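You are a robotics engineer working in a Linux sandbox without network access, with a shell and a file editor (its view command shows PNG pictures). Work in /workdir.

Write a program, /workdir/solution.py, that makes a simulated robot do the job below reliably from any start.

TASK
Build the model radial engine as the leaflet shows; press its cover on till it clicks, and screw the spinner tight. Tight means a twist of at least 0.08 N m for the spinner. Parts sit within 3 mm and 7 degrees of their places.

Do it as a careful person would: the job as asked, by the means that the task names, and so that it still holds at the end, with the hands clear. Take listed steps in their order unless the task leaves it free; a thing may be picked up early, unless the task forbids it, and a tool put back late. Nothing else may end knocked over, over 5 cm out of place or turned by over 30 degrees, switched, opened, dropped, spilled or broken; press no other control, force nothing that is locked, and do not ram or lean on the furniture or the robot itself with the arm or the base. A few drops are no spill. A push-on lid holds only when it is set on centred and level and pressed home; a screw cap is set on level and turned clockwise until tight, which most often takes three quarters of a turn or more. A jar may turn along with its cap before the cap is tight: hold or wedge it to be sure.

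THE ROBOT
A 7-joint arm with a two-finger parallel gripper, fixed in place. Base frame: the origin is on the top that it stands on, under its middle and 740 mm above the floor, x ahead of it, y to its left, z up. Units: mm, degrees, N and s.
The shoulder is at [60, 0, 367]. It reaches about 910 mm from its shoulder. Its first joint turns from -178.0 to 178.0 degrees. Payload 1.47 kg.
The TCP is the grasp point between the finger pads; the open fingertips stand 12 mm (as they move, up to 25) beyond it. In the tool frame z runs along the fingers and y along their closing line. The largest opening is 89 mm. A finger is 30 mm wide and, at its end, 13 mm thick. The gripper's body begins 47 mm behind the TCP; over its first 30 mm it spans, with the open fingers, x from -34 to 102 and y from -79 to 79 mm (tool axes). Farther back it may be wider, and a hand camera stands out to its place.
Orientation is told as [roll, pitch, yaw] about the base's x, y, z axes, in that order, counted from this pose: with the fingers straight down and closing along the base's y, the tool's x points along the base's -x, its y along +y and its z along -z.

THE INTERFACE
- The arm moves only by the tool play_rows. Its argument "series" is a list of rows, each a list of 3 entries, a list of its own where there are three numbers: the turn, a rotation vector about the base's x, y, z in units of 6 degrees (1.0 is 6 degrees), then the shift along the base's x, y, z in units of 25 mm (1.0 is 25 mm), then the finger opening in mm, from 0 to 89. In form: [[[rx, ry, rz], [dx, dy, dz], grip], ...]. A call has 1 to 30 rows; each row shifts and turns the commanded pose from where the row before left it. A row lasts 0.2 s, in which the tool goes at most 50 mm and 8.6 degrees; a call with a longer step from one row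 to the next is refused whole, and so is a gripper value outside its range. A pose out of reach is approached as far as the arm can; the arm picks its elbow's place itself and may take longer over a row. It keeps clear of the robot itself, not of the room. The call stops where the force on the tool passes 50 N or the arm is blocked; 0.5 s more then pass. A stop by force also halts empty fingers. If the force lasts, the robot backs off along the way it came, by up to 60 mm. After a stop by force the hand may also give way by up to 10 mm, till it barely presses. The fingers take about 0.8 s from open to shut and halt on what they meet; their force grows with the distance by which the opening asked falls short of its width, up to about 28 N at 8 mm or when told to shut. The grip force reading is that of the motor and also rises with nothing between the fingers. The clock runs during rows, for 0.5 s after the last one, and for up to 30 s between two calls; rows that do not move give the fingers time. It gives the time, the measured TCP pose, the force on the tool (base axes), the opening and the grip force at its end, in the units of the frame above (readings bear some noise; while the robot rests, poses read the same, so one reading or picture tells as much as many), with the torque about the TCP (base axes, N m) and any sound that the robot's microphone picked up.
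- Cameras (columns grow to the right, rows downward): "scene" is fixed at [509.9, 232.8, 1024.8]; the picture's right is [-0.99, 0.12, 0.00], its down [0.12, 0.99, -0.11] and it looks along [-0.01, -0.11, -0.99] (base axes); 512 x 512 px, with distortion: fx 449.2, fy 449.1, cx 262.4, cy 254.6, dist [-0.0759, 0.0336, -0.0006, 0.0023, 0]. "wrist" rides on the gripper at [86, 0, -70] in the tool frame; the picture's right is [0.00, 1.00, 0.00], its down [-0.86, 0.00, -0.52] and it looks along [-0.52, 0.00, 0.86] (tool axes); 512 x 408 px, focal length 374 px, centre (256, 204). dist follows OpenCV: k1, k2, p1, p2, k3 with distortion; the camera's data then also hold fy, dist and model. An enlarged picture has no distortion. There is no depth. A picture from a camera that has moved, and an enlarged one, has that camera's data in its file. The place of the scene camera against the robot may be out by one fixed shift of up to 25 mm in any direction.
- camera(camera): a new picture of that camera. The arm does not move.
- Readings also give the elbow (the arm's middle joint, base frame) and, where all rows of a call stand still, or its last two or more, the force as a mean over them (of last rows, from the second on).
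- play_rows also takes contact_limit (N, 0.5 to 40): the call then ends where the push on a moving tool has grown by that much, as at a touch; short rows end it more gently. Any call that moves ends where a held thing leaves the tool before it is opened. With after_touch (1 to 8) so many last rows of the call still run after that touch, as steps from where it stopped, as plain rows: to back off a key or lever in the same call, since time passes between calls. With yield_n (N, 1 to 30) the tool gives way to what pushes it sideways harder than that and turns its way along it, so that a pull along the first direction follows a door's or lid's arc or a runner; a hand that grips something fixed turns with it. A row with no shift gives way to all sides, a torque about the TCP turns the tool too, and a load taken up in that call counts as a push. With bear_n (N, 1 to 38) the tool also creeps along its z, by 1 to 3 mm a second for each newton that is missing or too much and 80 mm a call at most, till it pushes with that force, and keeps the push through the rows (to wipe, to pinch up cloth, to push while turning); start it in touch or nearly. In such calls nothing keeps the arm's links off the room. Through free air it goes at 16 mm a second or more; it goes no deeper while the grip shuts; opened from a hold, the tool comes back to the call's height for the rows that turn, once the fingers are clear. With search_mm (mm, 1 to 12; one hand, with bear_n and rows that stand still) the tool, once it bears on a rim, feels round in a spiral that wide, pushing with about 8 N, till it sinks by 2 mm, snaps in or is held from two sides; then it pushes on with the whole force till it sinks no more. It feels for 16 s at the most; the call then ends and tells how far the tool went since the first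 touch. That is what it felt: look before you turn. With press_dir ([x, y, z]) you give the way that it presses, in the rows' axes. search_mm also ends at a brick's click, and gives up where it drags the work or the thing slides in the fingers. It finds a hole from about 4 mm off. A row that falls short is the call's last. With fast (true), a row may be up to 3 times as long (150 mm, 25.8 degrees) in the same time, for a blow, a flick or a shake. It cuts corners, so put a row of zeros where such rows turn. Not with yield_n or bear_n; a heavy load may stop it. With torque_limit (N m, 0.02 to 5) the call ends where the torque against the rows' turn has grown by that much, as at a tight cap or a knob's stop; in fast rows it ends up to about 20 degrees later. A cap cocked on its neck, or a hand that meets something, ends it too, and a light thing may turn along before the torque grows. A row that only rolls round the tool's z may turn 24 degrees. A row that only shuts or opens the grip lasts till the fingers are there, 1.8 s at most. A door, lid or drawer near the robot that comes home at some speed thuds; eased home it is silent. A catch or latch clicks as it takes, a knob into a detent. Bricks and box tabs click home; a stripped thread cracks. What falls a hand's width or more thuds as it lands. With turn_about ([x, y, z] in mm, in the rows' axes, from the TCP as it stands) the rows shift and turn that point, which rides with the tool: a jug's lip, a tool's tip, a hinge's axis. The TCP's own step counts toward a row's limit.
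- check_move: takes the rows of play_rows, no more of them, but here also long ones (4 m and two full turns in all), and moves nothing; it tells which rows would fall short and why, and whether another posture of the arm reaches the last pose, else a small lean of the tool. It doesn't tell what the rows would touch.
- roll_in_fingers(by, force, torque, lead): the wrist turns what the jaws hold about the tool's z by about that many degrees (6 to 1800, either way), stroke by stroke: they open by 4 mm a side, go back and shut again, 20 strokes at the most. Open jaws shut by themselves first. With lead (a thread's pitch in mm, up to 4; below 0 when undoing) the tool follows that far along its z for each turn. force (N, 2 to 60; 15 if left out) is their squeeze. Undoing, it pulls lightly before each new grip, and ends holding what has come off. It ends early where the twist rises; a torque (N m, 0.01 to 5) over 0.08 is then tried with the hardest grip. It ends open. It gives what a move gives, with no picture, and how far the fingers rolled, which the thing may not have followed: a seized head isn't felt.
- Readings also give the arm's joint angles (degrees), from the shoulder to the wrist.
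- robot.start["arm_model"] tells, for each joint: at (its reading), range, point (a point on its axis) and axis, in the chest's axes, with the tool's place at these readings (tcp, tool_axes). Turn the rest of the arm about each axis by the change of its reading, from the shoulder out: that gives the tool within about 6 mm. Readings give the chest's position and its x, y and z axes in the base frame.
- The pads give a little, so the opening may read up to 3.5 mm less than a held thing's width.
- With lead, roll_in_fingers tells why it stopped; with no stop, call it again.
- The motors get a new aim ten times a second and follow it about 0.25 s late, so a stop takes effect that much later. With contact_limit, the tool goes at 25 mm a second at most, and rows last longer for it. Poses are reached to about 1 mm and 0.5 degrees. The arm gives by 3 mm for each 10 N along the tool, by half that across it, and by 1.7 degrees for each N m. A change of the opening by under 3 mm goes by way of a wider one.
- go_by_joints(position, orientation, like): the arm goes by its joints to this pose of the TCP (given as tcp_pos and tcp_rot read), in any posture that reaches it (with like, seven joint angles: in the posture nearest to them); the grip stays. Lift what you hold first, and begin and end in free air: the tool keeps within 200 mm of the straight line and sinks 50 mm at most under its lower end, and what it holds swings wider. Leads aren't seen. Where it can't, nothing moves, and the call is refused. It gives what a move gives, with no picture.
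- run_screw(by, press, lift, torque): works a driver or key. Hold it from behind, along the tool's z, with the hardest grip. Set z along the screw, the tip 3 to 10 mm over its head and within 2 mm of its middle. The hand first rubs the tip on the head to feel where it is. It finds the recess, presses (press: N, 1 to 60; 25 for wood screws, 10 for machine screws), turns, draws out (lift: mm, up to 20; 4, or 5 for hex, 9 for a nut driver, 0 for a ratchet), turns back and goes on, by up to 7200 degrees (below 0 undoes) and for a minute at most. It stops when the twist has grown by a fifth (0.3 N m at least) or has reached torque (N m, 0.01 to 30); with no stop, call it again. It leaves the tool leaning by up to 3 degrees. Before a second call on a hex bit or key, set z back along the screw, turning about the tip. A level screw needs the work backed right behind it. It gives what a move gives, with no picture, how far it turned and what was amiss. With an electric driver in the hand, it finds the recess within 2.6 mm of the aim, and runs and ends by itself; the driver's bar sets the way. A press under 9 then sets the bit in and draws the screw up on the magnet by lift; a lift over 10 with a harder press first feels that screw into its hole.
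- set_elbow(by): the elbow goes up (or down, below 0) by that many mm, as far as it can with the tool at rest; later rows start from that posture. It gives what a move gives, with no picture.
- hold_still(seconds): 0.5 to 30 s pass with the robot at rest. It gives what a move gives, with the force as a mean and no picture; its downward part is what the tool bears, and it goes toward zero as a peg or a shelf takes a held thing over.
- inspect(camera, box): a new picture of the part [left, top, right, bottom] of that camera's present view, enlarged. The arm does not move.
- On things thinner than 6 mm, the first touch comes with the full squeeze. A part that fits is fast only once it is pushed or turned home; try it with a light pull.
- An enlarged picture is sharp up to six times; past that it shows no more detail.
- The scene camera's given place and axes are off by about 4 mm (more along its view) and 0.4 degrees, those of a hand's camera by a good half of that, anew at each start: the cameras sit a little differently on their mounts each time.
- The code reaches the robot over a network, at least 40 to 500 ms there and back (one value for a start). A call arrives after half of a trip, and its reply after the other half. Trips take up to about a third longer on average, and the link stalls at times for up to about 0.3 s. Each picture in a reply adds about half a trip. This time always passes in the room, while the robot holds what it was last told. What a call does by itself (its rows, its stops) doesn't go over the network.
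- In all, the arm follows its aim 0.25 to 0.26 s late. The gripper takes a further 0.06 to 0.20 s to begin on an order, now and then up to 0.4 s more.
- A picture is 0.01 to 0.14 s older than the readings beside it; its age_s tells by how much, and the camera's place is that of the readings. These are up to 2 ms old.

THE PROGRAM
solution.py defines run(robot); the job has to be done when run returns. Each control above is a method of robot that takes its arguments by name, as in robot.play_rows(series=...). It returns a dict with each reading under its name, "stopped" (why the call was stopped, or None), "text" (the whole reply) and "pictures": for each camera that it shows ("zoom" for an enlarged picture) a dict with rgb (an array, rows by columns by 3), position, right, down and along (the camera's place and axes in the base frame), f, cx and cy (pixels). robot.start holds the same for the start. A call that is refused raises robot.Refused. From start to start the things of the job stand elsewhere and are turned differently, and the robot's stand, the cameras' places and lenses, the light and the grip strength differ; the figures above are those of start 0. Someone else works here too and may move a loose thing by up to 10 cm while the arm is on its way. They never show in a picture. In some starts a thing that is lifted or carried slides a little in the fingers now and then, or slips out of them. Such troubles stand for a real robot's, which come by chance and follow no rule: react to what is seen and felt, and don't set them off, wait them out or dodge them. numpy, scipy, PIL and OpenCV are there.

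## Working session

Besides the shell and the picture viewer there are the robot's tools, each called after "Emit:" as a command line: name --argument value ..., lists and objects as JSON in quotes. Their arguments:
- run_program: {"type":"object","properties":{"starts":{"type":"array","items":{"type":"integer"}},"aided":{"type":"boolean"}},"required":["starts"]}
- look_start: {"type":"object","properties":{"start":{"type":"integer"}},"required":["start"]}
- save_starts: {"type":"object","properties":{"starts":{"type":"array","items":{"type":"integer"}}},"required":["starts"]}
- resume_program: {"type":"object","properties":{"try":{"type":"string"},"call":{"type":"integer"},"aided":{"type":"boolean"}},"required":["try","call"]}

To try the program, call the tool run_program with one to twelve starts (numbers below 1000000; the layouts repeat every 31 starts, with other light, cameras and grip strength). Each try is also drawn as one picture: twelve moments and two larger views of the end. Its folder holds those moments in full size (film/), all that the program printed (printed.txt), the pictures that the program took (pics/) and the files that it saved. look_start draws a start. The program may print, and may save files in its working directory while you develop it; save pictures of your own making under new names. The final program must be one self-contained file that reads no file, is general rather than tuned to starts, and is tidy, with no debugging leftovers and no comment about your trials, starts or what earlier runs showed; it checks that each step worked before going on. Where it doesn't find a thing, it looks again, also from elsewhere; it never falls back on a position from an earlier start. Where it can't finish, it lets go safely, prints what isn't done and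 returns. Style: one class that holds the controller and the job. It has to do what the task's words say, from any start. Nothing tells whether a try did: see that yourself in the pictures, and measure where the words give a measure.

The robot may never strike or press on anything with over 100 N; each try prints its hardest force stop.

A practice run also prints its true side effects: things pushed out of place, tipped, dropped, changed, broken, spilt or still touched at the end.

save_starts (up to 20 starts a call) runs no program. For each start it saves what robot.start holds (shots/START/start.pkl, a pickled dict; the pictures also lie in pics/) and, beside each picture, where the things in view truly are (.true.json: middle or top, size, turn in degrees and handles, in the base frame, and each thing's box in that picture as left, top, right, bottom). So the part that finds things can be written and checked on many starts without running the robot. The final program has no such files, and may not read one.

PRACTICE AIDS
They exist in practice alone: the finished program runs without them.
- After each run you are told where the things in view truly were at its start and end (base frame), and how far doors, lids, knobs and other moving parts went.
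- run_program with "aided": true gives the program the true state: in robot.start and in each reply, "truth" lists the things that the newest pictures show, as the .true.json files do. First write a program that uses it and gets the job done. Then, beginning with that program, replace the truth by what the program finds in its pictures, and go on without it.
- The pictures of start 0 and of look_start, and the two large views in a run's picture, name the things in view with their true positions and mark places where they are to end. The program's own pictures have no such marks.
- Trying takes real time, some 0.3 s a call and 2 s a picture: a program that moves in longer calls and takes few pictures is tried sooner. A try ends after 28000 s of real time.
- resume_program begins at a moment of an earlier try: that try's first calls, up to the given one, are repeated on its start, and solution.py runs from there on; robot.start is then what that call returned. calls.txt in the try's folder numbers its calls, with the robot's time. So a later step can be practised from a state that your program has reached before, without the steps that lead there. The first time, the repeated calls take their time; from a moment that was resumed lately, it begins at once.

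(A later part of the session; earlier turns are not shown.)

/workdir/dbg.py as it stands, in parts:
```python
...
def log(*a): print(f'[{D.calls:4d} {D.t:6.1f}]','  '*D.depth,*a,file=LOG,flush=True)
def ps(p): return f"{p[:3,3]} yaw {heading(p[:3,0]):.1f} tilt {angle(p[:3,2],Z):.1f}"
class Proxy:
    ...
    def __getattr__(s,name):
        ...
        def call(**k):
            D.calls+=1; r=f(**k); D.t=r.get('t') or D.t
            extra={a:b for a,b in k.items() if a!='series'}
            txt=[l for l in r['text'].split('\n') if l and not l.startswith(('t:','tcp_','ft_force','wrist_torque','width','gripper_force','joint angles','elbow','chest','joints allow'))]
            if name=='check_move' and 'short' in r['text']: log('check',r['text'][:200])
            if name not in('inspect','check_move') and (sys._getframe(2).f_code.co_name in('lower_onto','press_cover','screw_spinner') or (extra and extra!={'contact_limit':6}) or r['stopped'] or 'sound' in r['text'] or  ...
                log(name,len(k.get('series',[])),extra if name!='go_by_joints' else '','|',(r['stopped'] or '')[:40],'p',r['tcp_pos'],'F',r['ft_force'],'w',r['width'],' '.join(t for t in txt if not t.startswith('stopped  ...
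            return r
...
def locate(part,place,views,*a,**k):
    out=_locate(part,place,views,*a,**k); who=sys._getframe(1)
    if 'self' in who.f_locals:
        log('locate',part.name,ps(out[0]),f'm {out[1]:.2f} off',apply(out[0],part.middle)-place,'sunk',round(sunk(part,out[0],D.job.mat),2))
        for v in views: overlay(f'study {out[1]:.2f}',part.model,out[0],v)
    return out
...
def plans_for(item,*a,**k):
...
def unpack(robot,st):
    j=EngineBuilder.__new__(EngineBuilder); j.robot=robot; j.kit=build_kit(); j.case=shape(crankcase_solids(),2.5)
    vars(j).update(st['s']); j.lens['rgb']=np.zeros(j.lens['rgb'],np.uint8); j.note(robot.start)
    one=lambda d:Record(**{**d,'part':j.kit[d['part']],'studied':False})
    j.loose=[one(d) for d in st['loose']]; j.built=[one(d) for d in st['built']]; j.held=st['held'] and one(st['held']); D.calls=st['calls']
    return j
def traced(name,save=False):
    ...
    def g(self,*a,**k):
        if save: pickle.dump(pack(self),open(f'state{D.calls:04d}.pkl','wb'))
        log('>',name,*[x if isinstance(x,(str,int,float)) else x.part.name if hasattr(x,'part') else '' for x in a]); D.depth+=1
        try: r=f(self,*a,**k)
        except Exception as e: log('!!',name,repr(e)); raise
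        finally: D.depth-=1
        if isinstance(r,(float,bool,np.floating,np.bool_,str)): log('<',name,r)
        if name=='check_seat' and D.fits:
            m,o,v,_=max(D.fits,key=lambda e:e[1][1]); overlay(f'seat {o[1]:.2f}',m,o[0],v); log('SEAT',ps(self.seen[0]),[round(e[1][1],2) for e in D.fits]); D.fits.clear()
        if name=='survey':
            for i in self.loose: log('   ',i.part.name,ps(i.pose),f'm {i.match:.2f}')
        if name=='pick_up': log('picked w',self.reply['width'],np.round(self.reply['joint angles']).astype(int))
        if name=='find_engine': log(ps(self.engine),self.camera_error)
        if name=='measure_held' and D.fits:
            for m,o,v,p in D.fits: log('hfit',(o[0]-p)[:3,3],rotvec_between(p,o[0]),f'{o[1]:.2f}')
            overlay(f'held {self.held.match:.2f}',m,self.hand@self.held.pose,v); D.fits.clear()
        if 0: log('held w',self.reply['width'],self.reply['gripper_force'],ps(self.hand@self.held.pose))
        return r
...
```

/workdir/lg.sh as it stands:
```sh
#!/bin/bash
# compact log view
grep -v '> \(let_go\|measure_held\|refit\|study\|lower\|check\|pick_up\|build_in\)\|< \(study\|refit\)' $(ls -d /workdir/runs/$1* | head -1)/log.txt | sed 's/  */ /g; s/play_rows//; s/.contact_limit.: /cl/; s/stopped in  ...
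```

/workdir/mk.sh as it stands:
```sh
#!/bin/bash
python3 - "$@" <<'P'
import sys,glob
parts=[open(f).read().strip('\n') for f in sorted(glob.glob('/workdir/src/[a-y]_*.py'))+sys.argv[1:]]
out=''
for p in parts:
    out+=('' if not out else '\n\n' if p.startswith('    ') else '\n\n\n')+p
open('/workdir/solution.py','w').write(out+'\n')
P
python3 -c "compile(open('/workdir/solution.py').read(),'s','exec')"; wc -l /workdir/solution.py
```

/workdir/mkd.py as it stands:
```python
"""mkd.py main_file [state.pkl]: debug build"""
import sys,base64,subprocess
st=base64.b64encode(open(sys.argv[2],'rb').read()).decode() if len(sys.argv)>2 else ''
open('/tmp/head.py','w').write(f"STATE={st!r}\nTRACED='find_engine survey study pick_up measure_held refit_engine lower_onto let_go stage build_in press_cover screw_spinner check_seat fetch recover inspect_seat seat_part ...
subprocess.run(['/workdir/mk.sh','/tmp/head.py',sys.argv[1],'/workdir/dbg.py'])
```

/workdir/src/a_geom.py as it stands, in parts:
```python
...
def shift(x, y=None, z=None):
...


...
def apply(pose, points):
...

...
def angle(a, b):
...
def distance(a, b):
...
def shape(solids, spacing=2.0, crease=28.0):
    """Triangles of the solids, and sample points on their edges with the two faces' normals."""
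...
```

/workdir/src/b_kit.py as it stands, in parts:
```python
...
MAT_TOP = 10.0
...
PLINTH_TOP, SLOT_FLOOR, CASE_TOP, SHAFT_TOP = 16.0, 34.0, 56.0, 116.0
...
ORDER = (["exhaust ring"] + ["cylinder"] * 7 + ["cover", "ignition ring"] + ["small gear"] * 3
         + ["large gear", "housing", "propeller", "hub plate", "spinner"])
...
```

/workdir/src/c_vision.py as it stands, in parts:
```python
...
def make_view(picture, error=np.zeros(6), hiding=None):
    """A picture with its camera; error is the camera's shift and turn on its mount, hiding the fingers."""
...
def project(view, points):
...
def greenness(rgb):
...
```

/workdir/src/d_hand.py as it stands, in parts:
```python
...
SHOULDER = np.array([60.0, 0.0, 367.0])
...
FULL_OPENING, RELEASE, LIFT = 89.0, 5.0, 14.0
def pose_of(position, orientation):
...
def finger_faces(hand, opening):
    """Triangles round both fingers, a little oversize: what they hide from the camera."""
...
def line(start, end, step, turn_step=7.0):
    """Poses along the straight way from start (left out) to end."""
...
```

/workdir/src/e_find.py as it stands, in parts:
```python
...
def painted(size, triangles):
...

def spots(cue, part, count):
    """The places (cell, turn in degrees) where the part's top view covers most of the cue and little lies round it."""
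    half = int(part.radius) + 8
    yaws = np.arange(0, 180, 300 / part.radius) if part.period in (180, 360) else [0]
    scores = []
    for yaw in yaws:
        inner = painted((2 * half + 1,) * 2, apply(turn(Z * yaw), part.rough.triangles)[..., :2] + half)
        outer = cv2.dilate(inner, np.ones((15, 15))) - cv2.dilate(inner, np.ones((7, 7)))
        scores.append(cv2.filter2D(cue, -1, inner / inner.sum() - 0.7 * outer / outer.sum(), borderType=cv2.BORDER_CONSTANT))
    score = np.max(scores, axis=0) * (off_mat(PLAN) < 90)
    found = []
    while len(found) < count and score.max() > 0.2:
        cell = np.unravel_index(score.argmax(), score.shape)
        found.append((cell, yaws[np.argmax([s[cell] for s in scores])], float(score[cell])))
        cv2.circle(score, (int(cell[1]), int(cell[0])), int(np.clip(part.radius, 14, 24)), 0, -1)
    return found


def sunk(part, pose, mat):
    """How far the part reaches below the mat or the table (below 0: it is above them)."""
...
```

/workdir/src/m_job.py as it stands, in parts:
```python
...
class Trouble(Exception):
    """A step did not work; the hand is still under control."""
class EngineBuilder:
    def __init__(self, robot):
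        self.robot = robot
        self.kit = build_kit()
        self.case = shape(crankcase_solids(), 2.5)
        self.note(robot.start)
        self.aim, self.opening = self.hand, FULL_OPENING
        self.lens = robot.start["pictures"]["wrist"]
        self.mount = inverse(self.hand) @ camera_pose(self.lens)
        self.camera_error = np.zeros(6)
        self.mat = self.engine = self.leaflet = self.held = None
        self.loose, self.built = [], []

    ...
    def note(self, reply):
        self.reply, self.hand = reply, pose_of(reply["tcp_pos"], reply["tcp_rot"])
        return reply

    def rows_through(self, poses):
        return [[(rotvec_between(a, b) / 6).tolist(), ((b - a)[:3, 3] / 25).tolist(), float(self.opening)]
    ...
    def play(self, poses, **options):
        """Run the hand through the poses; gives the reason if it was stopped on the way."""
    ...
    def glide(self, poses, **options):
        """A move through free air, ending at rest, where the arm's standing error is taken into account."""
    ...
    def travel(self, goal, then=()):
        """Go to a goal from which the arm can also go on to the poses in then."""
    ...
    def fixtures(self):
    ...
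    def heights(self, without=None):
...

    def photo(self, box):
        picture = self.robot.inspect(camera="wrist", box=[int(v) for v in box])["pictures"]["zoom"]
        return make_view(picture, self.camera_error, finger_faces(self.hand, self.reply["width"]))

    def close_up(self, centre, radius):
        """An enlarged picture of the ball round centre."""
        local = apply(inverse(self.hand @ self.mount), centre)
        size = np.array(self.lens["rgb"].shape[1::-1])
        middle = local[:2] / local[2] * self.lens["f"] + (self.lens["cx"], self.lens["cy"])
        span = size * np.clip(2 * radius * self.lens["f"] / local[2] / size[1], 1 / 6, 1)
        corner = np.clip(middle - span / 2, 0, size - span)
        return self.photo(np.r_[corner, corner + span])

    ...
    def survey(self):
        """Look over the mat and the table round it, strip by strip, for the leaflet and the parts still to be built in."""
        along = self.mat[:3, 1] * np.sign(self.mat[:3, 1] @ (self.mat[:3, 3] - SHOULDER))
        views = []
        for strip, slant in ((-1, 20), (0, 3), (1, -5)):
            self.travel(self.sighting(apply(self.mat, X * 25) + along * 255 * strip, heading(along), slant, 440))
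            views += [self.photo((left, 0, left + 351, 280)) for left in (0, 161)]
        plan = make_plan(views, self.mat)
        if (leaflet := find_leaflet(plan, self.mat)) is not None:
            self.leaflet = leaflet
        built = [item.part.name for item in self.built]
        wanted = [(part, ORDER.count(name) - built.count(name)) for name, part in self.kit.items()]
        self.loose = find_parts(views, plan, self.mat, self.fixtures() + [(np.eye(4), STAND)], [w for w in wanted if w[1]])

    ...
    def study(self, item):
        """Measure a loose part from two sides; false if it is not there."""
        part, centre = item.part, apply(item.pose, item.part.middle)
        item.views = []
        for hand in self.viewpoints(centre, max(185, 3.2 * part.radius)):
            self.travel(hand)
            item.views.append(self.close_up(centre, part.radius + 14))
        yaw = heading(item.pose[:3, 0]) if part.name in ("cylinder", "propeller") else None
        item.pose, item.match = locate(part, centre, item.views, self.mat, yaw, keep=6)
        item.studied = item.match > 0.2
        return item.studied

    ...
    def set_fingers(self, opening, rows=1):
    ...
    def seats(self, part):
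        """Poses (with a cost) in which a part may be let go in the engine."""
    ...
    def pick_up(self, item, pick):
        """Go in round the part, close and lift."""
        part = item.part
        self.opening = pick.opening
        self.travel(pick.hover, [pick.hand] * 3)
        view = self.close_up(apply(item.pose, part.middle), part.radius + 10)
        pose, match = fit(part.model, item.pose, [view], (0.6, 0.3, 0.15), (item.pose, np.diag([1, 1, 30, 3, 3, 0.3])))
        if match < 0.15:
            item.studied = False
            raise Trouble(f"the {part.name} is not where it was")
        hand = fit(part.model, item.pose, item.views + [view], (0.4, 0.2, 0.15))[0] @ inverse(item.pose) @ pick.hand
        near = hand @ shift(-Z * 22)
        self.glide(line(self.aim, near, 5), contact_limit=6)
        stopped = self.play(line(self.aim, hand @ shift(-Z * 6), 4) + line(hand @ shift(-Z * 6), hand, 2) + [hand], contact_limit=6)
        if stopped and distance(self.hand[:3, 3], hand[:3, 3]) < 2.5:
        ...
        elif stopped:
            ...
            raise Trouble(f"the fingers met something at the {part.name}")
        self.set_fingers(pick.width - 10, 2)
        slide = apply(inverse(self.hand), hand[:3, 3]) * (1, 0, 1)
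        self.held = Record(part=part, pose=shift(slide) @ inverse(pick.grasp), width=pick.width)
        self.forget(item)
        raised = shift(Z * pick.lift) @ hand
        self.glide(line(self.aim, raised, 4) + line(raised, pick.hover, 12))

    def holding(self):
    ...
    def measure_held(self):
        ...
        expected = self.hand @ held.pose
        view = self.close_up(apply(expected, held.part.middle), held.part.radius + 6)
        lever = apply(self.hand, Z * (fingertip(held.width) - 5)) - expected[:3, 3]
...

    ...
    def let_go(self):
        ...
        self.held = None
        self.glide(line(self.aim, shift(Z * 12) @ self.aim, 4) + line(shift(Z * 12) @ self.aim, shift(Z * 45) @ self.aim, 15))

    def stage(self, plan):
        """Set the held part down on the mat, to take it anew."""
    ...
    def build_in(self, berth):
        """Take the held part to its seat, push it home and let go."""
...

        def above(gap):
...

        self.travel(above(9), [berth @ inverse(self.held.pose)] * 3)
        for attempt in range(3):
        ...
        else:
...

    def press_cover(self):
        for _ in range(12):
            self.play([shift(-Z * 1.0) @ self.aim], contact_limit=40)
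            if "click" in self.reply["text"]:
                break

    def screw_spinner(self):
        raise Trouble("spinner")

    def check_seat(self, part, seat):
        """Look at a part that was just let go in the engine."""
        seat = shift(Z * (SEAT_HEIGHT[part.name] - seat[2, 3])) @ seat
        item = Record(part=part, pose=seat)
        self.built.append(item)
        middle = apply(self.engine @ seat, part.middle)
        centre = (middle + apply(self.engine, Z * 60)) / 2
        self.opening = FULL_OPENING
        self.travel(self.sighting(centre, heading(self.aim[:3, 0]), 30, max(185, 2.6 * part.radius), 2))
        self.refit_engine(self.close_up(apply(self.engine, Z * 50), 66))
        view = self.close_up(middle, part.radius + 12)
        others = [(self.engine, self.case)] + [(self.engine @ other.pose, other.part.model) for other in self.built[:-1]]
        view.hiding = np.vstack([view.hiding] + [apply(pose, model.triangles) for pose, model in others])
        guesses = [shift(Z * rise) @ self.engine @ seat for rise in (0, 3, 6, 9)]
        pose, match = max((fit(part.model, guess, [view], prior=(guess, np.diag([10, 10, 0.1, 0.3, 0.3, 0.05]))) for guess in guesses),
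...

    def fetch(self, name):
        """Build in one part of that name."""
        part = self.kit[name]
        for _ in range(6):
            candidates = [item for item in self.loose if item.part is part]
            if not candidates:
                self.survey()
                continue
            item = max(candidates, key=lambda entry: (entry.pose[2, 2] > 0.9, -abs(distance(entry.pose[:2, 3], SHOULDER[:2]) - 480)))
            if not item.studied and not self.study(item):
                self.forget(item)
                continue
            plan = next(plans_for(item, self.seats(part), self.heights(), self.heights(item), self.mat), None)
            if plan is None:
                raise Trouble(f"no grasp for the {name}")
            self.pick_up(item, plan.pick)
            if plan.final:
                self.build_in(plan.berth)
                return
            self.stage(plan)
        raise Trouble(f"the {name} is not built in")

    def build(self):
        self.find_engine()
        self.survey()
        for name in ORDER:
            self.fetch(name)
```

Emit:
resume_program --try "010_start0" --call 21

```text
start 0: the program ran to its end; ended at 156 s after 84 calls; force stops 0; side effects: none; picture: runs/020_start0/film.png
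truly, at the start (base frame, mm): exhaust ring middle [774.0, -77.0, 16.0], turned 169.0 degrees; finned cylinder middle [486.0, 175.0, 21.0], turned 170.0 degrees; finned cylinder middle [243.0, -38.0, 21.0], turned 33.0 degrees; finned cylinder middle [454.0, 235.0, 11.0], turned 164.0 degrees; finned cylinder middle [354.0, 166.0, 21.0], turned 123.0 degrees; finned cylinder middle [365.0, 10.0, 21.0], turned -29.0 degrees; finned cylinder middle [330.0, 72.0, 21.0], turned 167.0 degrees; finned cylinder middle [274.0, 170.0, 21.0], turned 166.0 degrees; ignition ring middle [594.0, 207.0, 16.0], turned -167.0 degrees; large gear middle [653.0, -113.0, 15.0], turned -135.0 degrees; small gear middle [407.0, 184.0, 15.0], turned 51.0 degrees; small gear middle [437.0, 132.0, 15.0], turned 147.0 degrees; small gear middle [673.0, -68.0, 15.0], turned -165.0 degrees; gear housing middle [683.0, 111.0, 22.0], turned 90.0 degrees; propeller middle [330.0, -87.0, 16.0], turned 180.0 degrees; hub plate middle [526.0, -65.0, 19.0], turned 180.0 degrees
truly, at the end (base frame, mm): exhaust ring middle [774.0, -77.0, 16.0], turned 169.0 degrees; finned cylinder middle [486.0, 175.0, 21.0], turned 170.0 degrees; finned cylinder middle [243.0, -38.0, 21.0], turned 33.0 degrees; finned cylinder middle [454.0, 235.0, 11.0], turned 164.0 degrees; finned cylinder middle [354.0, 166.0, 21.0], turned 123.0 degrees; finned cylinder middle [365.0, 10.0, 21.0], turned -29.0 degrees; finned cylinder middle [330.0, 72.0, 21.0], turned 167.0 degrees; finned cylinder middle [274.0, 170.0, 21.0], turned 166.0 degrees; ignition ring middle [521.0, 70.0, 75.0], turned -180.0 degrees; large gear middle [653.0, -113.0, 15.0], turned -135.0 degrees; small gear middle [407.0, 184.0, 15.0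], turned 51.0 degrees; small gear middle [379.0, 102.0, 15.0], turned 148.0 degrees; small gear middle [673.0, -68.0, 15.0], turned -164.0 degrees; gear housing middle [683.0, 111.0, 22.0], turned 90.0 degrees; propeller middle [330.0, -87.0, 16.0], turned 180.0 degrees; hub plate middle [526.0, -65.0, 19.0], turned 180.0 degrees
 line 1238, in measure_held
    raise Trouble(f"the {held.part.name} is not in the fingers")
<run_path>.Trouble: the small gear is not in the fingers

built 2 robot t 155.7 real 168 calls 105
```

```bash
cd /workdir && ./lg.sh 020 300 | grep -v '^ \|^$' | tail -70; ls runs/020_start0/*.jpg
```

```text
[21 40.4] > fetch cover
[27 47.6] locate cover [795.36 45.81 9.97] yaw 35.4 tilt 0.1 m 0.58 off [-1.13 0.18 2.8] sunk 0.1
[27 47.6] plan cover final cost 2.0 (1.5) w59.7 o11 [738. 4. 39. 1. -20. 182.] [466. 9. 95. -3. -20. 171.] tcp in part [-1.09 -0.63 28.84] cam [-0.81 -0.47 0.34] t0.9
[30 51.2] fit pick_up 1 d [-0.01 -0.07 -0.16] [0.19 -0.09 -0.07] m 0.61
[30 51.2] fit pick_up 3 d [-0.01 -0.02 -0.12] [0.1 0.01 0.01] m 0.58
[34 60.6] picked w 60.1 [-14 59 22 78 -33 29 17]
[37 64.4] hfit [-0.2 0.06 -0.01] [-0.09 0.04 0.16] 0.41
[37 64.4] hfit [-0.07 0.08 0.8] [-0.21 0.17 -0.21] 0.51
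[38 64.4] fit refit_engine 1 d [0.17 -0.15 0.] [-0. -0. 0.02] m 0.58
[41 70.6]  28 {cl6} | STOP11 p [521.0, 69.6, 139.7] F [-0.4, 0.7, 0.6] w 60.1 
[42 71.9]  3 {} | p [521.0, 69.8, 136.6] F [-0.8, -0.6, -0.4] w 60.1 mean force: [-0.43, 0.33, 0.38]
[43 76.0]  17 {cl6} | p [520.5, 69.8, 94.4] F [-0.6, 0.8, 0.5] w 60.1 heard: snap
[43 76.0] < lower_onto 0.8470501285996761
[43 76.0] > press_cover
[44 76.9]  1 {cl40} | p [520.3, 69.9, 94.0] F [-1.3, 2.8, 2.7] w 60.1 
[45 77.8]  1 {cl40} | p [520.3, 69.9, 94.0] F [-2.8, 2.4, 6.4] w 60.1 
[46 78.7]  1 {cl40} | p [520.3, 69.9, 94.0] F [-5.2, 1.7, 11.4] w 60.1 
[47 79.6]  1 {cl40} | p [520.4, 69.9, 93.9] F [-5.9, 1.2, 14.6] w 60.1 
[48 80.5]  1 {cl40} | p [520.3, 69.9, 93.9] F [-2.9, 1.2, 11.0] w 60.1 
[49 81.5]  1 {cl40} | p [520.6, 69.9, 93.9] F [-4.8, 0.6, 17.4] w 60.1 
[50 82.4]  1 {cl40} | p [520.7, 69.9, 93.6] F [-5.8, 0.3, 20.0] w 60.1 
[51 83.3]  1 {cl40} | p [520.8, 69.9, 93.5] F [-6.1, 1.1, 20.3] w 60.1 
[52 84.2]  1 {cl40} | p [520.8, 69.9, 93.4] F [-7.8, 0.8, 24.1] w 60.1 
[53 85.1]  1 {cl40} | p [521.2, 69.8, 93.1] F [-7.6, 0.3, 26.4] w 60.1 
[54 86.0]  1 {cl40} | p [521.2, 69.9, 93.0] F [-8.2, -1.3, 29.2] w 60.1 
[55 86.9]  1 {cl40} | p [521.2, 69.9, 93.0] F [-6.1, 0.8, 30.2] w 60.1 
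[61 93.5] fit refit_engine 1 d [0.12 0.3 0.] [-0. -0. -0.01] m 0.55
[62 93.5] SEAT [-0.14 -0.07 0.4] yaw 0.4 tilt 0.0 [0.55, 0.55, 0.55, 0.55]
[62 93.5] > fetch ignition ring
[68 100.0] locate ignition ring [593.46 204.94 10.43] yaw 12.8 tilt 15.5 m 0.58 off [-0.54 0.21 0.46] sunk -0.32
[68 100.0] plan ignition ring final cost 1.1 (0.9) w76.0 o11 [571. 21. 30. -12. -4. 193.] [462. 9. 88. 2. -10. 191.] tcp in part [2.7 0.98 20.28] cam [-0.93 -0.34 0.17] t0.8
[71 105.5] fit pick_up 1 d [0.08 0.2 0.01] [-0.26 0.3 -0.04] m 0.55
[71 105.5] fit pick_up 3 d [-0. 0.05 -0.07] [-0.08 0.15 -0.06] m 0.56
[75 115.2] picked w 75.9 [10 39 16 107 -39 38 20]
[78 118.4] hfit [0.03 0.63 0.04] [0.09 -0.04 0.37] 0.29
[78 118.4] hfit [-0.17 0.7 -0.5] [1.45 -0.61 0.55] 0.41
[79 118.4] fit refit_engine 1 d [0.02 -0.24 0.] [0. 0. 0.02] m 0.45
[83 125.0]  9 {cl6} | p [516.6, 68.5, 91.1] F [0.3, -0.1, 1.8] w 75.9 
[83 125.0] < lower_onto 0.9878976064763947
[89 131.3] fit refit_engine 1 d [0.12 0.18 0.] [0. 0. 0.05] m 0.52
[90 131.3] SEAT [-0.57 0.38 0.53] yaw 0.3 tilt 0.1 [0.53, 0.53, 0.27, 0.26]
[90 131.3] > fetch small gear
[96 138.2] locate small gear [436.56 131.86 10.14] yaw 2.8 tilt 0.1 m 0.55 off [-0.11 0.14 -0.] sunk -0.13
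[96 138.2] plan small gear final cost 1.3 (0.3) w13.5 o11 [394. 20. 37. 0. 0. 163.] [461. 6. 102. -0. 0. 249.] tcp in part [5. 0. 27.] cam [-1. 0. 0.] t0.9
[99 141.9] fit pick_up 1 d [-0.09 0.13 -0.] [-0.01 -0.01 0.01] m 0.49
[99 141.9] fit pick_up 3 d [-0.02 0.01 0.02] [-0.16 -0. -0.07] m 0.50
[103 151.4] picked w 3.6 [-6 16 23 144 -17 22 29]
[105 155.7] !! measure_held Trouble('the small gear is not in the fingers')
[105 155.7] !! build_in Trouble('the small gear is not in the fingers')
[105 155.7] !! fetch Trouble('the small gear is not in the fingers')
[105 155.7] Traceback (most recent call last):
<run_path>.Trouble: the small gear is not in the fingers
runs/020_start0/ov0027_0_study.jpg
runs/020_start0/ov0027_1_study.jpg
runs/020_start0/ov0030_2_pick_up.jpg
runs/020_start0/ov0030_3_pick_up.jpg
runs/020_start0/ov0037_4_held.jpg
runs/020_start0/ov0038_5_refit_engine.jpg
runs/020_start0/ov0061_6_refit_engine.jpg
runs/020_start0/ov0062_7_seat.jpg
runs/020_start0/ov0068_8_study.jpg
runs/020_start0/ov0068_9_study.jpg
runs/020_start0/ov0071_0_pick_up.jpg
runs/020_start0/ov0071_1_pick_up.jpg
runs/020_start0/ov0078_2_held.jpg
runs/020_start0/ov0079_3_refit_engine.jpg
runs/020_start0/ov0089_4_refit_engine.jpg
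runs/020_start0/ov0090_5_seat.jpg
runs/020_start0/ov0096_6_study.jpg
runs/020_start0/ov0096_7_study.jpg
runs/020_start0/ov0099_8_pick_up.jpg
runs/020_start0/ov0099_9_pick_up.jpg
```

```bash
cd /workdir && python3 tile.py /tmp/t.png 4 0.8 runs/020_start0/ov0037_4_held.jpg runs/020_start0/ov0062_7_seat.jpg runs/020_start0/ov0068_8_study.jpg runs/020_start0/ov0078_2_held.jpg runs/020_start0/ov0090_5_seat.jpg runs/020_start0/ov0096_6_study.jpg runs/020_start0/ov0096_7_study.jpg runs/020_start0/ov0099_9_pick_up.jpg; sed -n 95,106p runs/020_start0/calls.txt; ls runs/020_start0/pics | tail -12
```

```text
95 138.2 s play_rows
96 138.4 s inspect
97 140.2 s check_move
98 141.9 s play_rows
99 142.1 s inspect
100 144.7 s play_rows
101 147.4 s play_rows
102 148.9 s play_rows
103 151.4 s play_rows
104 151.8 s check_move
105 155.7 s play_rows
098_zoom.json
098_zoom.png
110_zoom.json
110_zoom.png
111_zoom.json
111_zoom.png
115_zoom.json
115_zoom.png
118_zoom.json
118_zoom.png
122_zoom.json
122_zoom.png
```

View /tmp/t.png

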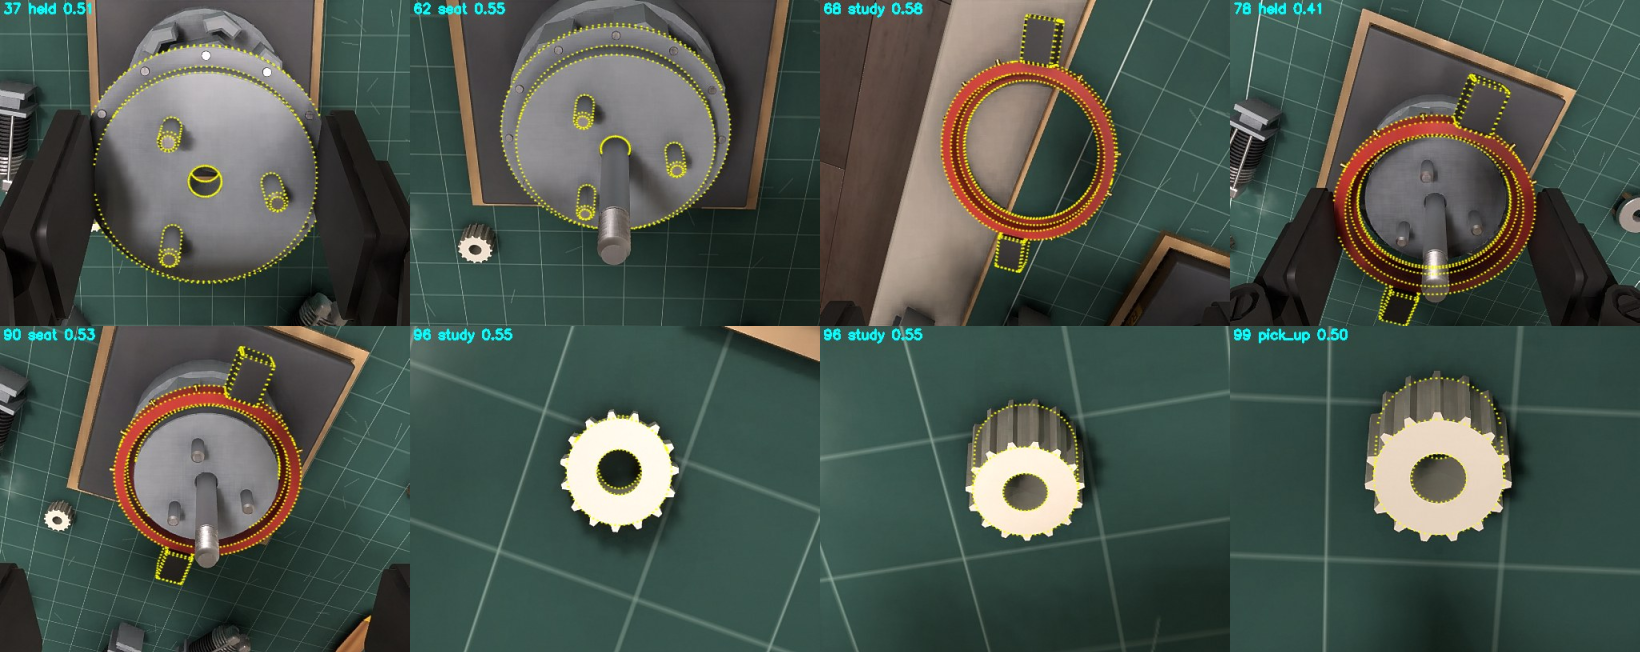

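```bash
cd /workdir && python3 - <<'EOF'
s=open('src/m_job.py').read()
s=s.replace('''        self.reply, self.hand = reply, pose_of(reply["tcp_pos"], reply["tcp_rot"])
        return reply
''','''        self.reply, self.hand = reply, pose_of(reply["tcp_pos"], reply["tcp_rot"])
        self.sounds += [line for line in reply["text"].splitlines() if line.startswith("heard")]
        return reply
''')
s=s.replace('''        self.note(robot.start)
        self.aim,''','''        self.sounds = []
        self.note(robot.start)
        self.aim,''')
s=s.replace('''        self.set_fingers(pick.width - 10, 2)
        slide =''','''        self.set_fingers(pick.width - 10, 2)
        if not -4.5 < self.reply["width"] - pick.width < 3:
            self.set_fingers(pick.opening, 2)
            self.play(line(self.aim, pick.hover, 10))
            raise Trouble(f"the fingers missed the {part.name}")
        slide =''')
a=s.index('    def press_cover(self):'); b=s.index('    def check_seat(')
s=s[:a]+'''    def press_cover(self):
        """Press the cover home, harder and harder until it has clicked."""
        for _ in range(14):
            self.play([shift(-Z * 1.2) @ self.aim])
            clicked = any("snap" in sound or "click" in sound for sound in self.sounds)
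            if self.reply["ft_force"][2] > (12 if clicked else 38):
                break
        if not clicked:
            raise Trouble("the cover has not clicked")

    def screw_spinner(self):
        for _ in range(4):
            self.note(self.robot.roll_in_fingers(by=720, force=15, torque=0.12, lead=2))
            self.aim = self.hand
            if "twist" in self.reply["text"] or self.reply["stopped"]:
                break

'''+s[b:]
s=s.replace('''        self.travel(above(9), [berth''','''        self.sounds = []
        self.travel(above(9), [berth''')
a=s.index('    def fetch(self, name):'); b=s.index('    def build(self):')
s=s[:a]+'''    def fetch(self, name):
        """Build in one part of that name."""
        part = self.kit[name]
        for _ in range(6):
            try:
                candidates = [item for item in self.loose if item.part is part]
                if not candidates:
                    raise Trouble(f"no {name} is in sight")
                item = max(candidates, key=lambda entry: (entry.pose[2, 2] > 0.9, -abs(distance(entry.pose[:2, 3], SHOULDER[:2]) - 480)))
                if not item.studied and not self.study(item):
                    raise Trouble(f"the {name} is not where it was")
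                plan = next(plans_for(item, self.seats(part), self.heights(), self.heights(item), self.mat), None)
                if plan is None:
                    raise Trouble(f"no grasp for the {name}")
                self.pick_up(item, plan.pick)
                if plan.final:
                    self.build_in(plan.berth)
                    return
                self.stage(plan)
            except Trouble as trouble:
                print(trouble)
                if self.held is not None and self.holding():
                    raise
                self.held = None
                self.survey()
        raise Trouble(f"the {name} is not built in")

'''+s[b:]
open('src/m_job.py','w').write(s)
s=open('dbg.py').read()
s=s.replace("vars(j).update(st['s']);","j.sounds=[]; vars(j).update(st['s']);").replace("'sound' in r['text']","'heard' in r['text']")
open('dbg.py','w').write(s)
EOF
cat > main2.py <<'EOF'
def main(j):
    for name in ORDER[8:18]: j.fetch(name)
EOF
python3 mkd.py main2.py runs/010_start0/state0021.pkl
```

```text
1507 /workdir/solution.py
```

Emit:
resume_program --try "010_start0" --call 21

```text
start 0: the program ran to its end; ended at 476 s after 257 calls; force stops 0; side effects: none; picture: runs/021_start0/film.png
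truly, at the start (base frame, mm): exhaust ring middle [774.0, -77.0, 16.0], turned 169.0 degrees; finned cylinder middle [486.0, 175.0, 21.0], turned 170.0 degrees; finned cylinder middle [243.0, -38.0, 21.0], turned 33.0 degrees; finned cylinder middle [454.0, 235.0, 11.0], turned 164.0 degrees; finned cylinder middle [354.0, 166.0, 21.0], turned 123.0 degrees; finned cylinder middle [365.0, 10.0, 21.0], turned -29.0 degrees; finned cylinder middle [330.0, 72.0, 21.0], turned 167.0 degrees; finned cylinder middle [274.0, 170.0, 21.0], turned 166.0 degrees; ignition ring middle [594.0, 207.0, 16.0], turned -167.0 degrees; large gear middle [653.0, -113.0, 15.0], turned -135.0 degrees; small gear middle [407.0, 184.0, 15.0], turned 51.0 degrees; small gear middle [437.0, 132.0, 15.0], turned 147.0 degrees; small gear middle [673.0, -68.0, 15.0], turned -165.0 degrees; gear housing middle [683.0, 111.0, 22.0], turned 90.0 degrees; propeller middle [330.0, -87.0, 16.0], turned 180.0 degrees; hub plate middle [526.0, -65.0, 19.0], turned 180.0 degrees
truly, at the end (base frame, mm): exhaust ring middle [774.0, -77.0, 16.0], turned 169.0 degrees; finned cylinder middle [486.0, 175.0, 21.0], turned 170.0 degrees; finned cylinder middle [243.0, -38.0, 21.0], turned 33.0 degrees; finned cylinder middle [454.0, 235.0, 11.0], turned 164.0 degrees; finned cylinder middle [354.0, 166.0, 21.0], turned 123.0 degrees; finned cylinder middle [365.0, 10.0, 21.0], turned -29.0 degrees; finned cylinder middle [330.0, 72.0, 21.0], turned 167.0 degrees; finned cylinder middle [274.0, 170.0, 21.0], turned 166.0 degrees; ignition ring middle [520.0, 69.0, 75.0], turned 179.0 degrees; large gear middle [653.0, -113.0, 15.0], turned -135.0 degrees; small gear middle [520.0, 52.0, 81.0],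 turned 98.0 degrees; small gear middle [379.0, 101.0, 15.0], turned 153.0 degrees; small gear middle [535.0, 78.0, 81.0], turned -137.0 degrees; gear housing middle [683.0, 111.0, 22.0], turned 90.0 degrees; propeller middle [330.0, -87.0, 16.0], turned 180.0 degrees; crankcase cover middle [520.0, 70.0, 77.0], turned 60.0 degrees
the fingers missed the small gear
no grasp for the small gear
the small gear is not where it was
the small gear is not where it was
the small gear is not where it was
no grasp for the small gear
the small gear is not where it was
^^^^^^^
  File "solution.py", line 1401, in fetch
    raise Trouble(f"the {name} is not built in")
<run_path>.Trouble: the small gear is not built in

built 4 robot t 474.9 real 578 calls 278
```

```bash
cd /workdir && ./lg.sh 021 260 | grep -v '^ \|^$' | grep -v '\] \(exhaust\|cylinder\|propeller\|housing\|spinner\|hub\|large\)' | sed -n '24,200p'
```

```text
[61 95.3] plan ignition ring final cost 1.1 (0.9) w76.0 o11 [574. 22. 29. -15. 6. 222.] [464. 9. 88. -0. 0. 221.] tcp in part [0. 0. 19.53] cam [-0.64 -0.77 0.] t0.7
[64 101.7] fit pick_up 1 d [-0.24 0.12 0.09] [0.19 0.17 0.11] m 0.53
[64 101.7] fit pick_up 3 d [-0.07 0.02 0.] [0.09 0.12 -0.] m 0.52
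[68 111.1] picked w 75.8 [6 49 27 91 -41 59 -12]
[71 114.3] hfit [-0.79 0.12 -0.04] [0.13 -0.15 -0.74] 0.28
[71 114.3] hfit [-0.53 0.48 0.22] [1.9 -0.92 -0.27] 0.46
[72 114.3] fit refit_engine 1 d [-0.3 -0.04 0.] [-0. -0. 0.02] m 0.40
[76 121.1]  10 {cl6} | p [518.3, 69.1, 90.0] F [2.9, -0.7, 1.4] w 75.8 
[76 121.1] < lower_onto 1.2846138570638743
[82 127.6] fit refit_engine 1 d [0.52 0.08 0.] [-0. -0. 0.46] m 0.45
[83 127.6] SEAT [0.58 -0.18 1.01] yaw -0.7 tilt 0.4 [0.55, 0.55, 0.35, 0.22]
[83 127.6] > fetch small gear
[89 135.4] locate small gear [436.42 131.77 9.95] yaw 2.1 tilt 0.1 m 0.57 off [-0.24 0.06 -0.19] sunk 0.07
[89 135.4] plan small gear final cost 1.3 (0.3) w13.5 o11 [394. 20. 37. -0. 0. 163.] [461. 6. 102. -0. -0. 250.] tcp in part [5. 0. 27.] cam [-1. 0. 0.] t0.9
[92 139.0] fit pick_up 1 d [-0.19 0.07 0.] [-0.01 -0.02 -0.] m 0.50
[92 139.0] fit pick_up 3 d [-0.03 0. 0.08] [-0.1 0.05 -0.2] m 0.50
[97 149.1] !! pick_up Trouble('the fingers missed the small gear')
[97 149.1] > survey
[109 158.5] small gear [672.83 -68.98 10.06] yaw -2.3 tilt 2.8 m 0.50
[109 158.5] small gear [406.78 183.25 10.] yaw 0.0 tilt 0.0 m 0.00
[109 158.5] small gear [785.7 186.73 16.96] yaw -3.5 tilt 93.3 m 0.42
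[115 183.4] locate small gear [406.29 184.04 10.28] yaw 1.2 tilt 0.1 m 0.54 off [-0.48 0.79 0.28] sunk -0.27
[115 183.4] plan small gear final cost 1.3 (0.3) w13.5 o11 [387. 28. 37. 0. 0. 183.] [461. 6. 102. -0. -0. 250.] tcp in part [5. 0. 27.] cam [-1. 0. 0.] t0.8
[118 186.7] fit pick_up 1 d [0.24 -0.08 -0.01] [0.01 0.01 -0.01] m 0.49
[118 186.7] fit pick_up 3 d [0.03 -0. -0.07] [0.14 0.01 -0.09] m 0.45
[122 196.0] picked w 13.5 [18 14 9 146 -6 20 1]
[125 199.4] hfit [-0.02 -0.16 0.] [0. -0. -0.] 0.13
[125 199.4] hfit [-0.04 -0.12 0.05] [-0.09 0.02 0.] 0.13
[126 199.4] fit refit_engine 1 d [-0.32 -0.11 0.] [-0. -0. -0.33] m 0.47
[129 206.0]  12 {cl6} | STOP12 p [519.1, 47.7, 102.9] F [0.6, 0.3, 0.8] w 13.5 
[130 207.3]  3 {} | p [518.9, 47.2, 102.7] F [-1.3, 0.7, 2.5] w 13.5 mean force: [-0.08, 0.93, 3.39]
[130 207.3] < lower_onto 0.9432976248373564
[136 213.4] fit refit_engine 1 d [0.09 0.21 0.] [-0. -0. 0.15] m 0.51
[137 213.4] SEAT [0.02 0.05 0.89] yaw -0.1 tilt 0.6 [0.45, 0.45, 0.11, 0.17]
[137 213.4] > fetch small gear
[143 221.2] locate small gear [672.35 -68.25 10.29] yaw 3.7 tilt 0.2 m 0.52 off [-0.68 0.58 0.23] sunk -0.26
[143 221.2] plan small gear final cost 1.7 (1.1) w13.5 o11 [621. -6. 42. -0. -0. 175.] [486. 9. 107. -0. -0. 186.] tcp in part [-5. 0. 31.5] cam [-1. 0. 0.] t1.4
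[146 225.7] fit pick_up 1 d [0.34 -0.09 -0.01] [0.04 0.03 0.] m 0.51
[146 225.7] fit pick_up 3 d [0.03 -0.02 -0.36] [0.05 0.07 0.23] m 0.45
[150 235.3] picked w 14.2 [4 47 -13 89 13 46 -2]
[153 238.8] hfit [-0.23 0.02 0.] [-0. 0. -0.03] 0.38
[153 238.8] hfit [-0.3 0. -0.03] [-0.04 0.18 -0.03] 0.38
[154 238.8] fit refit_engine 1 d [0.04 0.04 0.] [0. 0. -0.17] m 0.51
[158 244.9]  13 {cl6} | STOP6 p [541.0, 81.0, 118.6] F [-0.5, 0.8, 0.7] w 14.2 
[159 246.2]  3 {} | p [540.2, 80.0, 116.6] F [1.2, -0.2, 0.6] w 14.2 mean force: [0.58, 0.48, 0.12]
[160 248.4]  8 {cl6} | p [540.8, 79.3, 107.1] F [0.0, 1.7, 2.8] w 14.2 
[160 248.4] < lower_onto 0.5244512452152748
[166 255.2] fit refit_engine 1 d [0.19 0.01 0.] [0. 0. -0.1] m 0.53
[167 255.2] SEAT [0.02 0.21 0.45] yaw 0.1 tilt 1.2 [0.4, 0.4, 0.07, 0.08]
[167 255.2] > fetch small gear
[173 262.0] locate small gear [785.96 183.53 13.43] yaw -92.4 tilt 93.8 m 0.31 off [5.25 1.76 -3.59] sunk 3.95
[173 262.0] plan small gear NO MORE [785.96 183.53 13.43] yaw -92.4 tilt 93.8 t0.9
[173 262.0] > survey
[185 274.5] small gear [775.63 186.79 16.9] yaw -3.0 tilt 86.1 m 0.44
[191 299.1] locate small gear [776.27 190.29 14.87] yaw -40.0 tilt 89.1 m 0.18 off [0.65 3.6 -2.3] sunk 1.87
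[191 299.1] > survey
[203 310.5] small gear [733.9 191. 10.09] yaw 6.5 tilt 2.3 m 0.25
[209 335.1] locate small gear [738.45 203.06 17.23] yaw -88.1 tilt 88.9 m 0.30 off [4.72 6.99 2.25] sunk -0.49
[209 335.1] plan small gear STAGE cost 11.2 (2.7) w13.5 o11 [703. 15. 39. 9. -2. 74.] [392. -6. 40. 5. -48. 186.] tcp in part [21.58 0. 17.94] cam [-0.17 0. 0.98] t7.5
[212 347.7] fit pick_up 1 d [-0.18 -0.38 -0.01] [0.02 -0. -0.06] m 0.04
[212 347.7] !! pick_up Trouble('the small gear is not where it was')
[212 347.7] > survey
[224 359.0] small gear [775.52 186.48 16.96] yaw -2.7 tilt 86.5 m 0.42
[230 384.4] locate small gear [776.65 189.65 13.] yaw 156.5 tilt 95.3 m 0.20 off [1.12 3.32 -4.73] sunk 4.62
[230 384.4] > survey
[242 396.1] small gear [658.53 83.92 16.76] yaw 86.7 tilt 86.8 m 0.59
[248 423.5] locate small gear [651.4 75.02 15.66] yaw -89.5 tilt 92.8 m 0.38 off [-7.35 -8.9 -1.61] sunk 1.54
[248 423.5] plan small gear NO MORE [651.4 75.02 15.66] yaw -89.5 tilt 92.8 t1.9
[248 423.5] > survey
[260 437.4] small gear [374.95 84.4 16.76] yaw 87.9 tilt 86.7 m 0.74
[266 464.9] locate small gear [377.32 103.67 17.19] yaw 112.5 tilt 94.8 m 0.17 off [4.31 9.73 -0.27] sunk 0.36
[266 464.9] > survey
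[278 474.9] small gear [396.29 92.4 16.76] yaw 94.7 tilt 94.0 m 0.65
[278 474.9] !! fetch Trouble('the small gear is not built in')
[278 474.9] Traceback (most recent call last):
<run_path>.Trouble: the small gear is not built in
```

```bash
cd /workdir && cd runs/021_start0 && python3 ../../tile.py /tmp/t.png 4 0.8 ov0125_*held.jpg ov0137_*seat.jpg ov0153_*held.jpg ov0167_*seat.jpg ov0173_*study.jpg ov0248_*study.jpg
```

```text
(no output)
```

View /tmp/t.png

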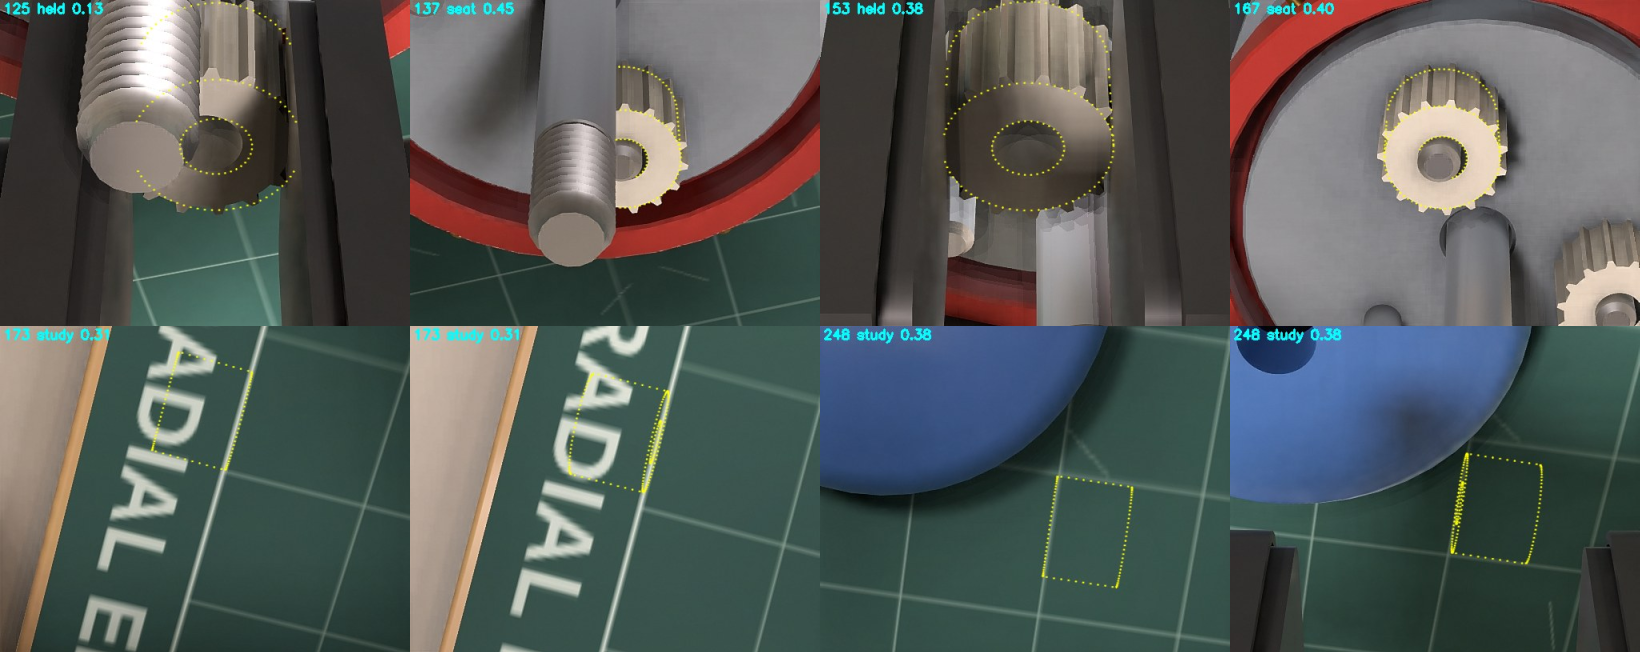

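```bash
cd /workdir && python3 - <<'EOF'
s=open('src/e_find.py').read()
s=s.replace('''def spots(cue''','''def mat_share(model, pose, view):
    """How much of the shape's place in the view shows the green mat instead."""
    inside = cv2.erode(painted(view.rgb.shape[:2], project(view, apply(pose, model.triangles))), np.ones((3, 3))) > 0
    return float(np.mean(greenness(view.rgb[inside]) > 0.1)) if inside.any() else 0.0


def spots(cue''')
open('src/e_find.py','w').write(s)
s=open('src/m_job.py').read()
s=s.replace('''    def photo(self, box):
        picture = self.robot.inspect(camera="wrist", box=[int(v) for v in box])["pictures"]["zoom"]
        return make_view(picture, self.camera_error, finger_faces(self.hand, self.reply["width"]))

    def close_up(self, centre, radius):
        """An enlarged picture of the ball round centre."""''','''    def photo(self, box, others=()):
        """An enlarged picture from the hand's camera; the fingers and the (pose, shape) pairs in others may hide things."""
        picture = self.robot.inspect(camera="wrist", box=[int(v) for v in box])["pictures"]["zoom"]
        hiding = [finger_faces(self.hand, self.reply["width"])] + [apply(pose, model.triangles) for pose, model in others]
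        return make_view(picture, self.camera_error, np.vstack(hiding))

    def close_up(self, centre, radius, others=()):
        """An enlarged picture of the ball round centre."""''')
s=s.replace("return self.photo(np.r_[corner, corner + span])","return self.photo(np.r_[corner, corner + span], others)")
s=s.replace('''        views = []
        for strip''','''        views, self.opening = [], FULL_OPENING
        for strip''')
s=s.replace('''        item.views = []
        for hand in''','''        item.views, self.opening = [], FULL_OPENING
        for hand in''')
s=s.replace("item.studied = item.match > 0.2","item.studied = item.match > 0.25 and mat_share(part.model, item.pose, item.views[0]) < 0.3")
s=s.replace("view = self.close_up(apply(expected, held.part.middle), held.part.radius + 6)","view = self.close_up(apply(expected, held.part.middle), held.part.radius + 6, self.fixtures())")
s=s.replace('''        self.glide(line(self.aim, shift(Z * 12) @ self.aim, 4) + line(shift(Z * 12) @ self.aim, shift(Z * 45) @ self.aim, 15))''','''        free, clear = (shift(Z * rise) @ self.aim for rise in (12, max(45, MAT_TOP + SHAFT_TOP + 32 - self.aim[2, 3])))
        self.glide(line(self.aim, free, 4) + line(free, clear, 15))''')
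s=s.replace('''        view = self.close_up(middle, part.radius + 12)
        others = [(self.engine, self.case)] + [(self.engine @ other.pose, other.part.model) for other in self.built[:-1]]
        view.hiding = np.vstack([view.hiding] + [apply(pose, model.triangles) for pose, model in others])
''','''        others = [(self.engine, self.case)] + [(self.engine @ other.pose, other.part.model) for other in self.built[:-1]]
        view = self.close_up(middle, part.radius + 12, others)
''')
open('src/m_job.py','w').write(s)
s=open('dbg.py').read()
s=s.replace("'sunk',round(sunk(part,out[0],D.job.mat),2))","'sunk',round(sunk(part,out[0],D.job.mat),2),'green',round(mat_share(part.model,out[0],views[0]),2))")
s=s.replace("""            for i in self.loose: log('   ',i.part.name,ps(i.pose),f'm {i.match:.2f}')""","""            log('; '.join(f'{i.part.name[:5]} {i.pose[0,3]:.0f},{i.pose[1,3]:.0f} t{angle(i.pose[:3,2],Z):.0f} m{i.match*100:.0f}' for i in self.loose))""")
open('dbg.py','w').write(s)
EOF
python3 mkd.py main2.py runs/010_start0/state0021.pkl
```

```text
1515 /workdir/solution.py
```

Emit:
resume_program --try "010_start0" --call 21

```text
start 0: the program ran to its end; ended at 480 s after 279 calls; force stops 0; side effects: none; picture: runs/022_start0/film.png
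truly, at the start (base frame, mm): exhaust ring middle [774.0, -77.0, 16.0], turned 169.0 degrees; finned cylinder middle [486.0, 175.0, 21.0], turned 170.0 degrees; finned cylinder middle [243.0, -38.0, 21.0], turned 33.0 degrees; finned cylinder middle [454.0, 235.0, 11.0], turned 164.0 degrees; finned cylinder middle [354.0, 166.0, 21.0], turned 123.0 degrees; finned cylinder middle [365.0, 10.0, 21.0], turned -29.0 degrees; finned cylinder middle [330.0, 72.0, 21.0], turned 167.0 degrees; finned cylinder middle [274.0, 170.0, 21.0], turned 166.0 degrees; ignition ring middle [594.0, 207.0, 16.0], turned -167.0 degrees; large gear middle [653.0, -113.0, 15.0], turned -135.0 degrees; small gear middle [407.0, 184.0, 15.0], turned 51.0 degrees; small gear middle [437.0, 132.0, 15.0], turned 147.0 degrees; small gear middle [673.0, -68.0, 15.0], turned -165.0 degrees; gear housing middle [683.0, 111.0, 22.0], turned 90.0 degrees; propeller middle [330.0, -87.0, 16.0], turned 180.0 degrees; hub plate middle [526.0, -65.0, 19.0], turned 180.0 degrees
truly, at the end (base frame, mm): exhaust ring middle [774.0, -77.0, 16.0], turned 170.0 degrees; finned cylinder middle [486.0, 175.0, 21.0], turned 170.0 degrees; finned cylinder middle [242.0, -38.0, 21.0], turned 33.0 degrees; finned cylinder middle [454.0, 235.0, 11.0], turned 164.0 degrees; finned cylinder middle [353.0, 165.0, 21.0], turned 123.0 degrees; finned cylinder middle [364.0, 10.0, 21.0], turned -29.0 degrees; finned cylinder middle [330.0, 72.0, 21.0], turned 167.0 degrees; finned cylinder middle [274.0, 170.0, 21.0], turned 166.0 degrees; ignition ring middle [519.0, 70.0, 75.0], turned 180.0 degrees; large gear middle [653.0, -113.0, 15.0], turned -135.0 degrees; small gear middle [407.0, 184.0, 15.0],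 turned 51.0 degrees; small gear middle [535.0, 79.0, 81.0], turned 164.0 degrees; small gear middle [519.0, 52.0, 81.0], turned -90.0 degrees; gear housing middle [683.0, 111.0, 22.0], turned 90.0 degrees; propeller middle [330.0, -87.0, 16.0], turned -180.0 degrees; hub plate middle [526.0, -65.0, 19.0], turned -180.0 degrees
the fingers missed the small gear
the small gear is not where it was
the small gear is not where it was
the small gear is not where it was
the small gear is not where it was
the small gear is not where it was
the small gear is not where it was
^^^^^^^
  File "solution.py", line 1409, in fetch
    raise Trouble(f"the {name} is not built in")
<run_path>.Trouble: the small gear is not built in

built 4 robot t 479.0 real 617 calls 300
```

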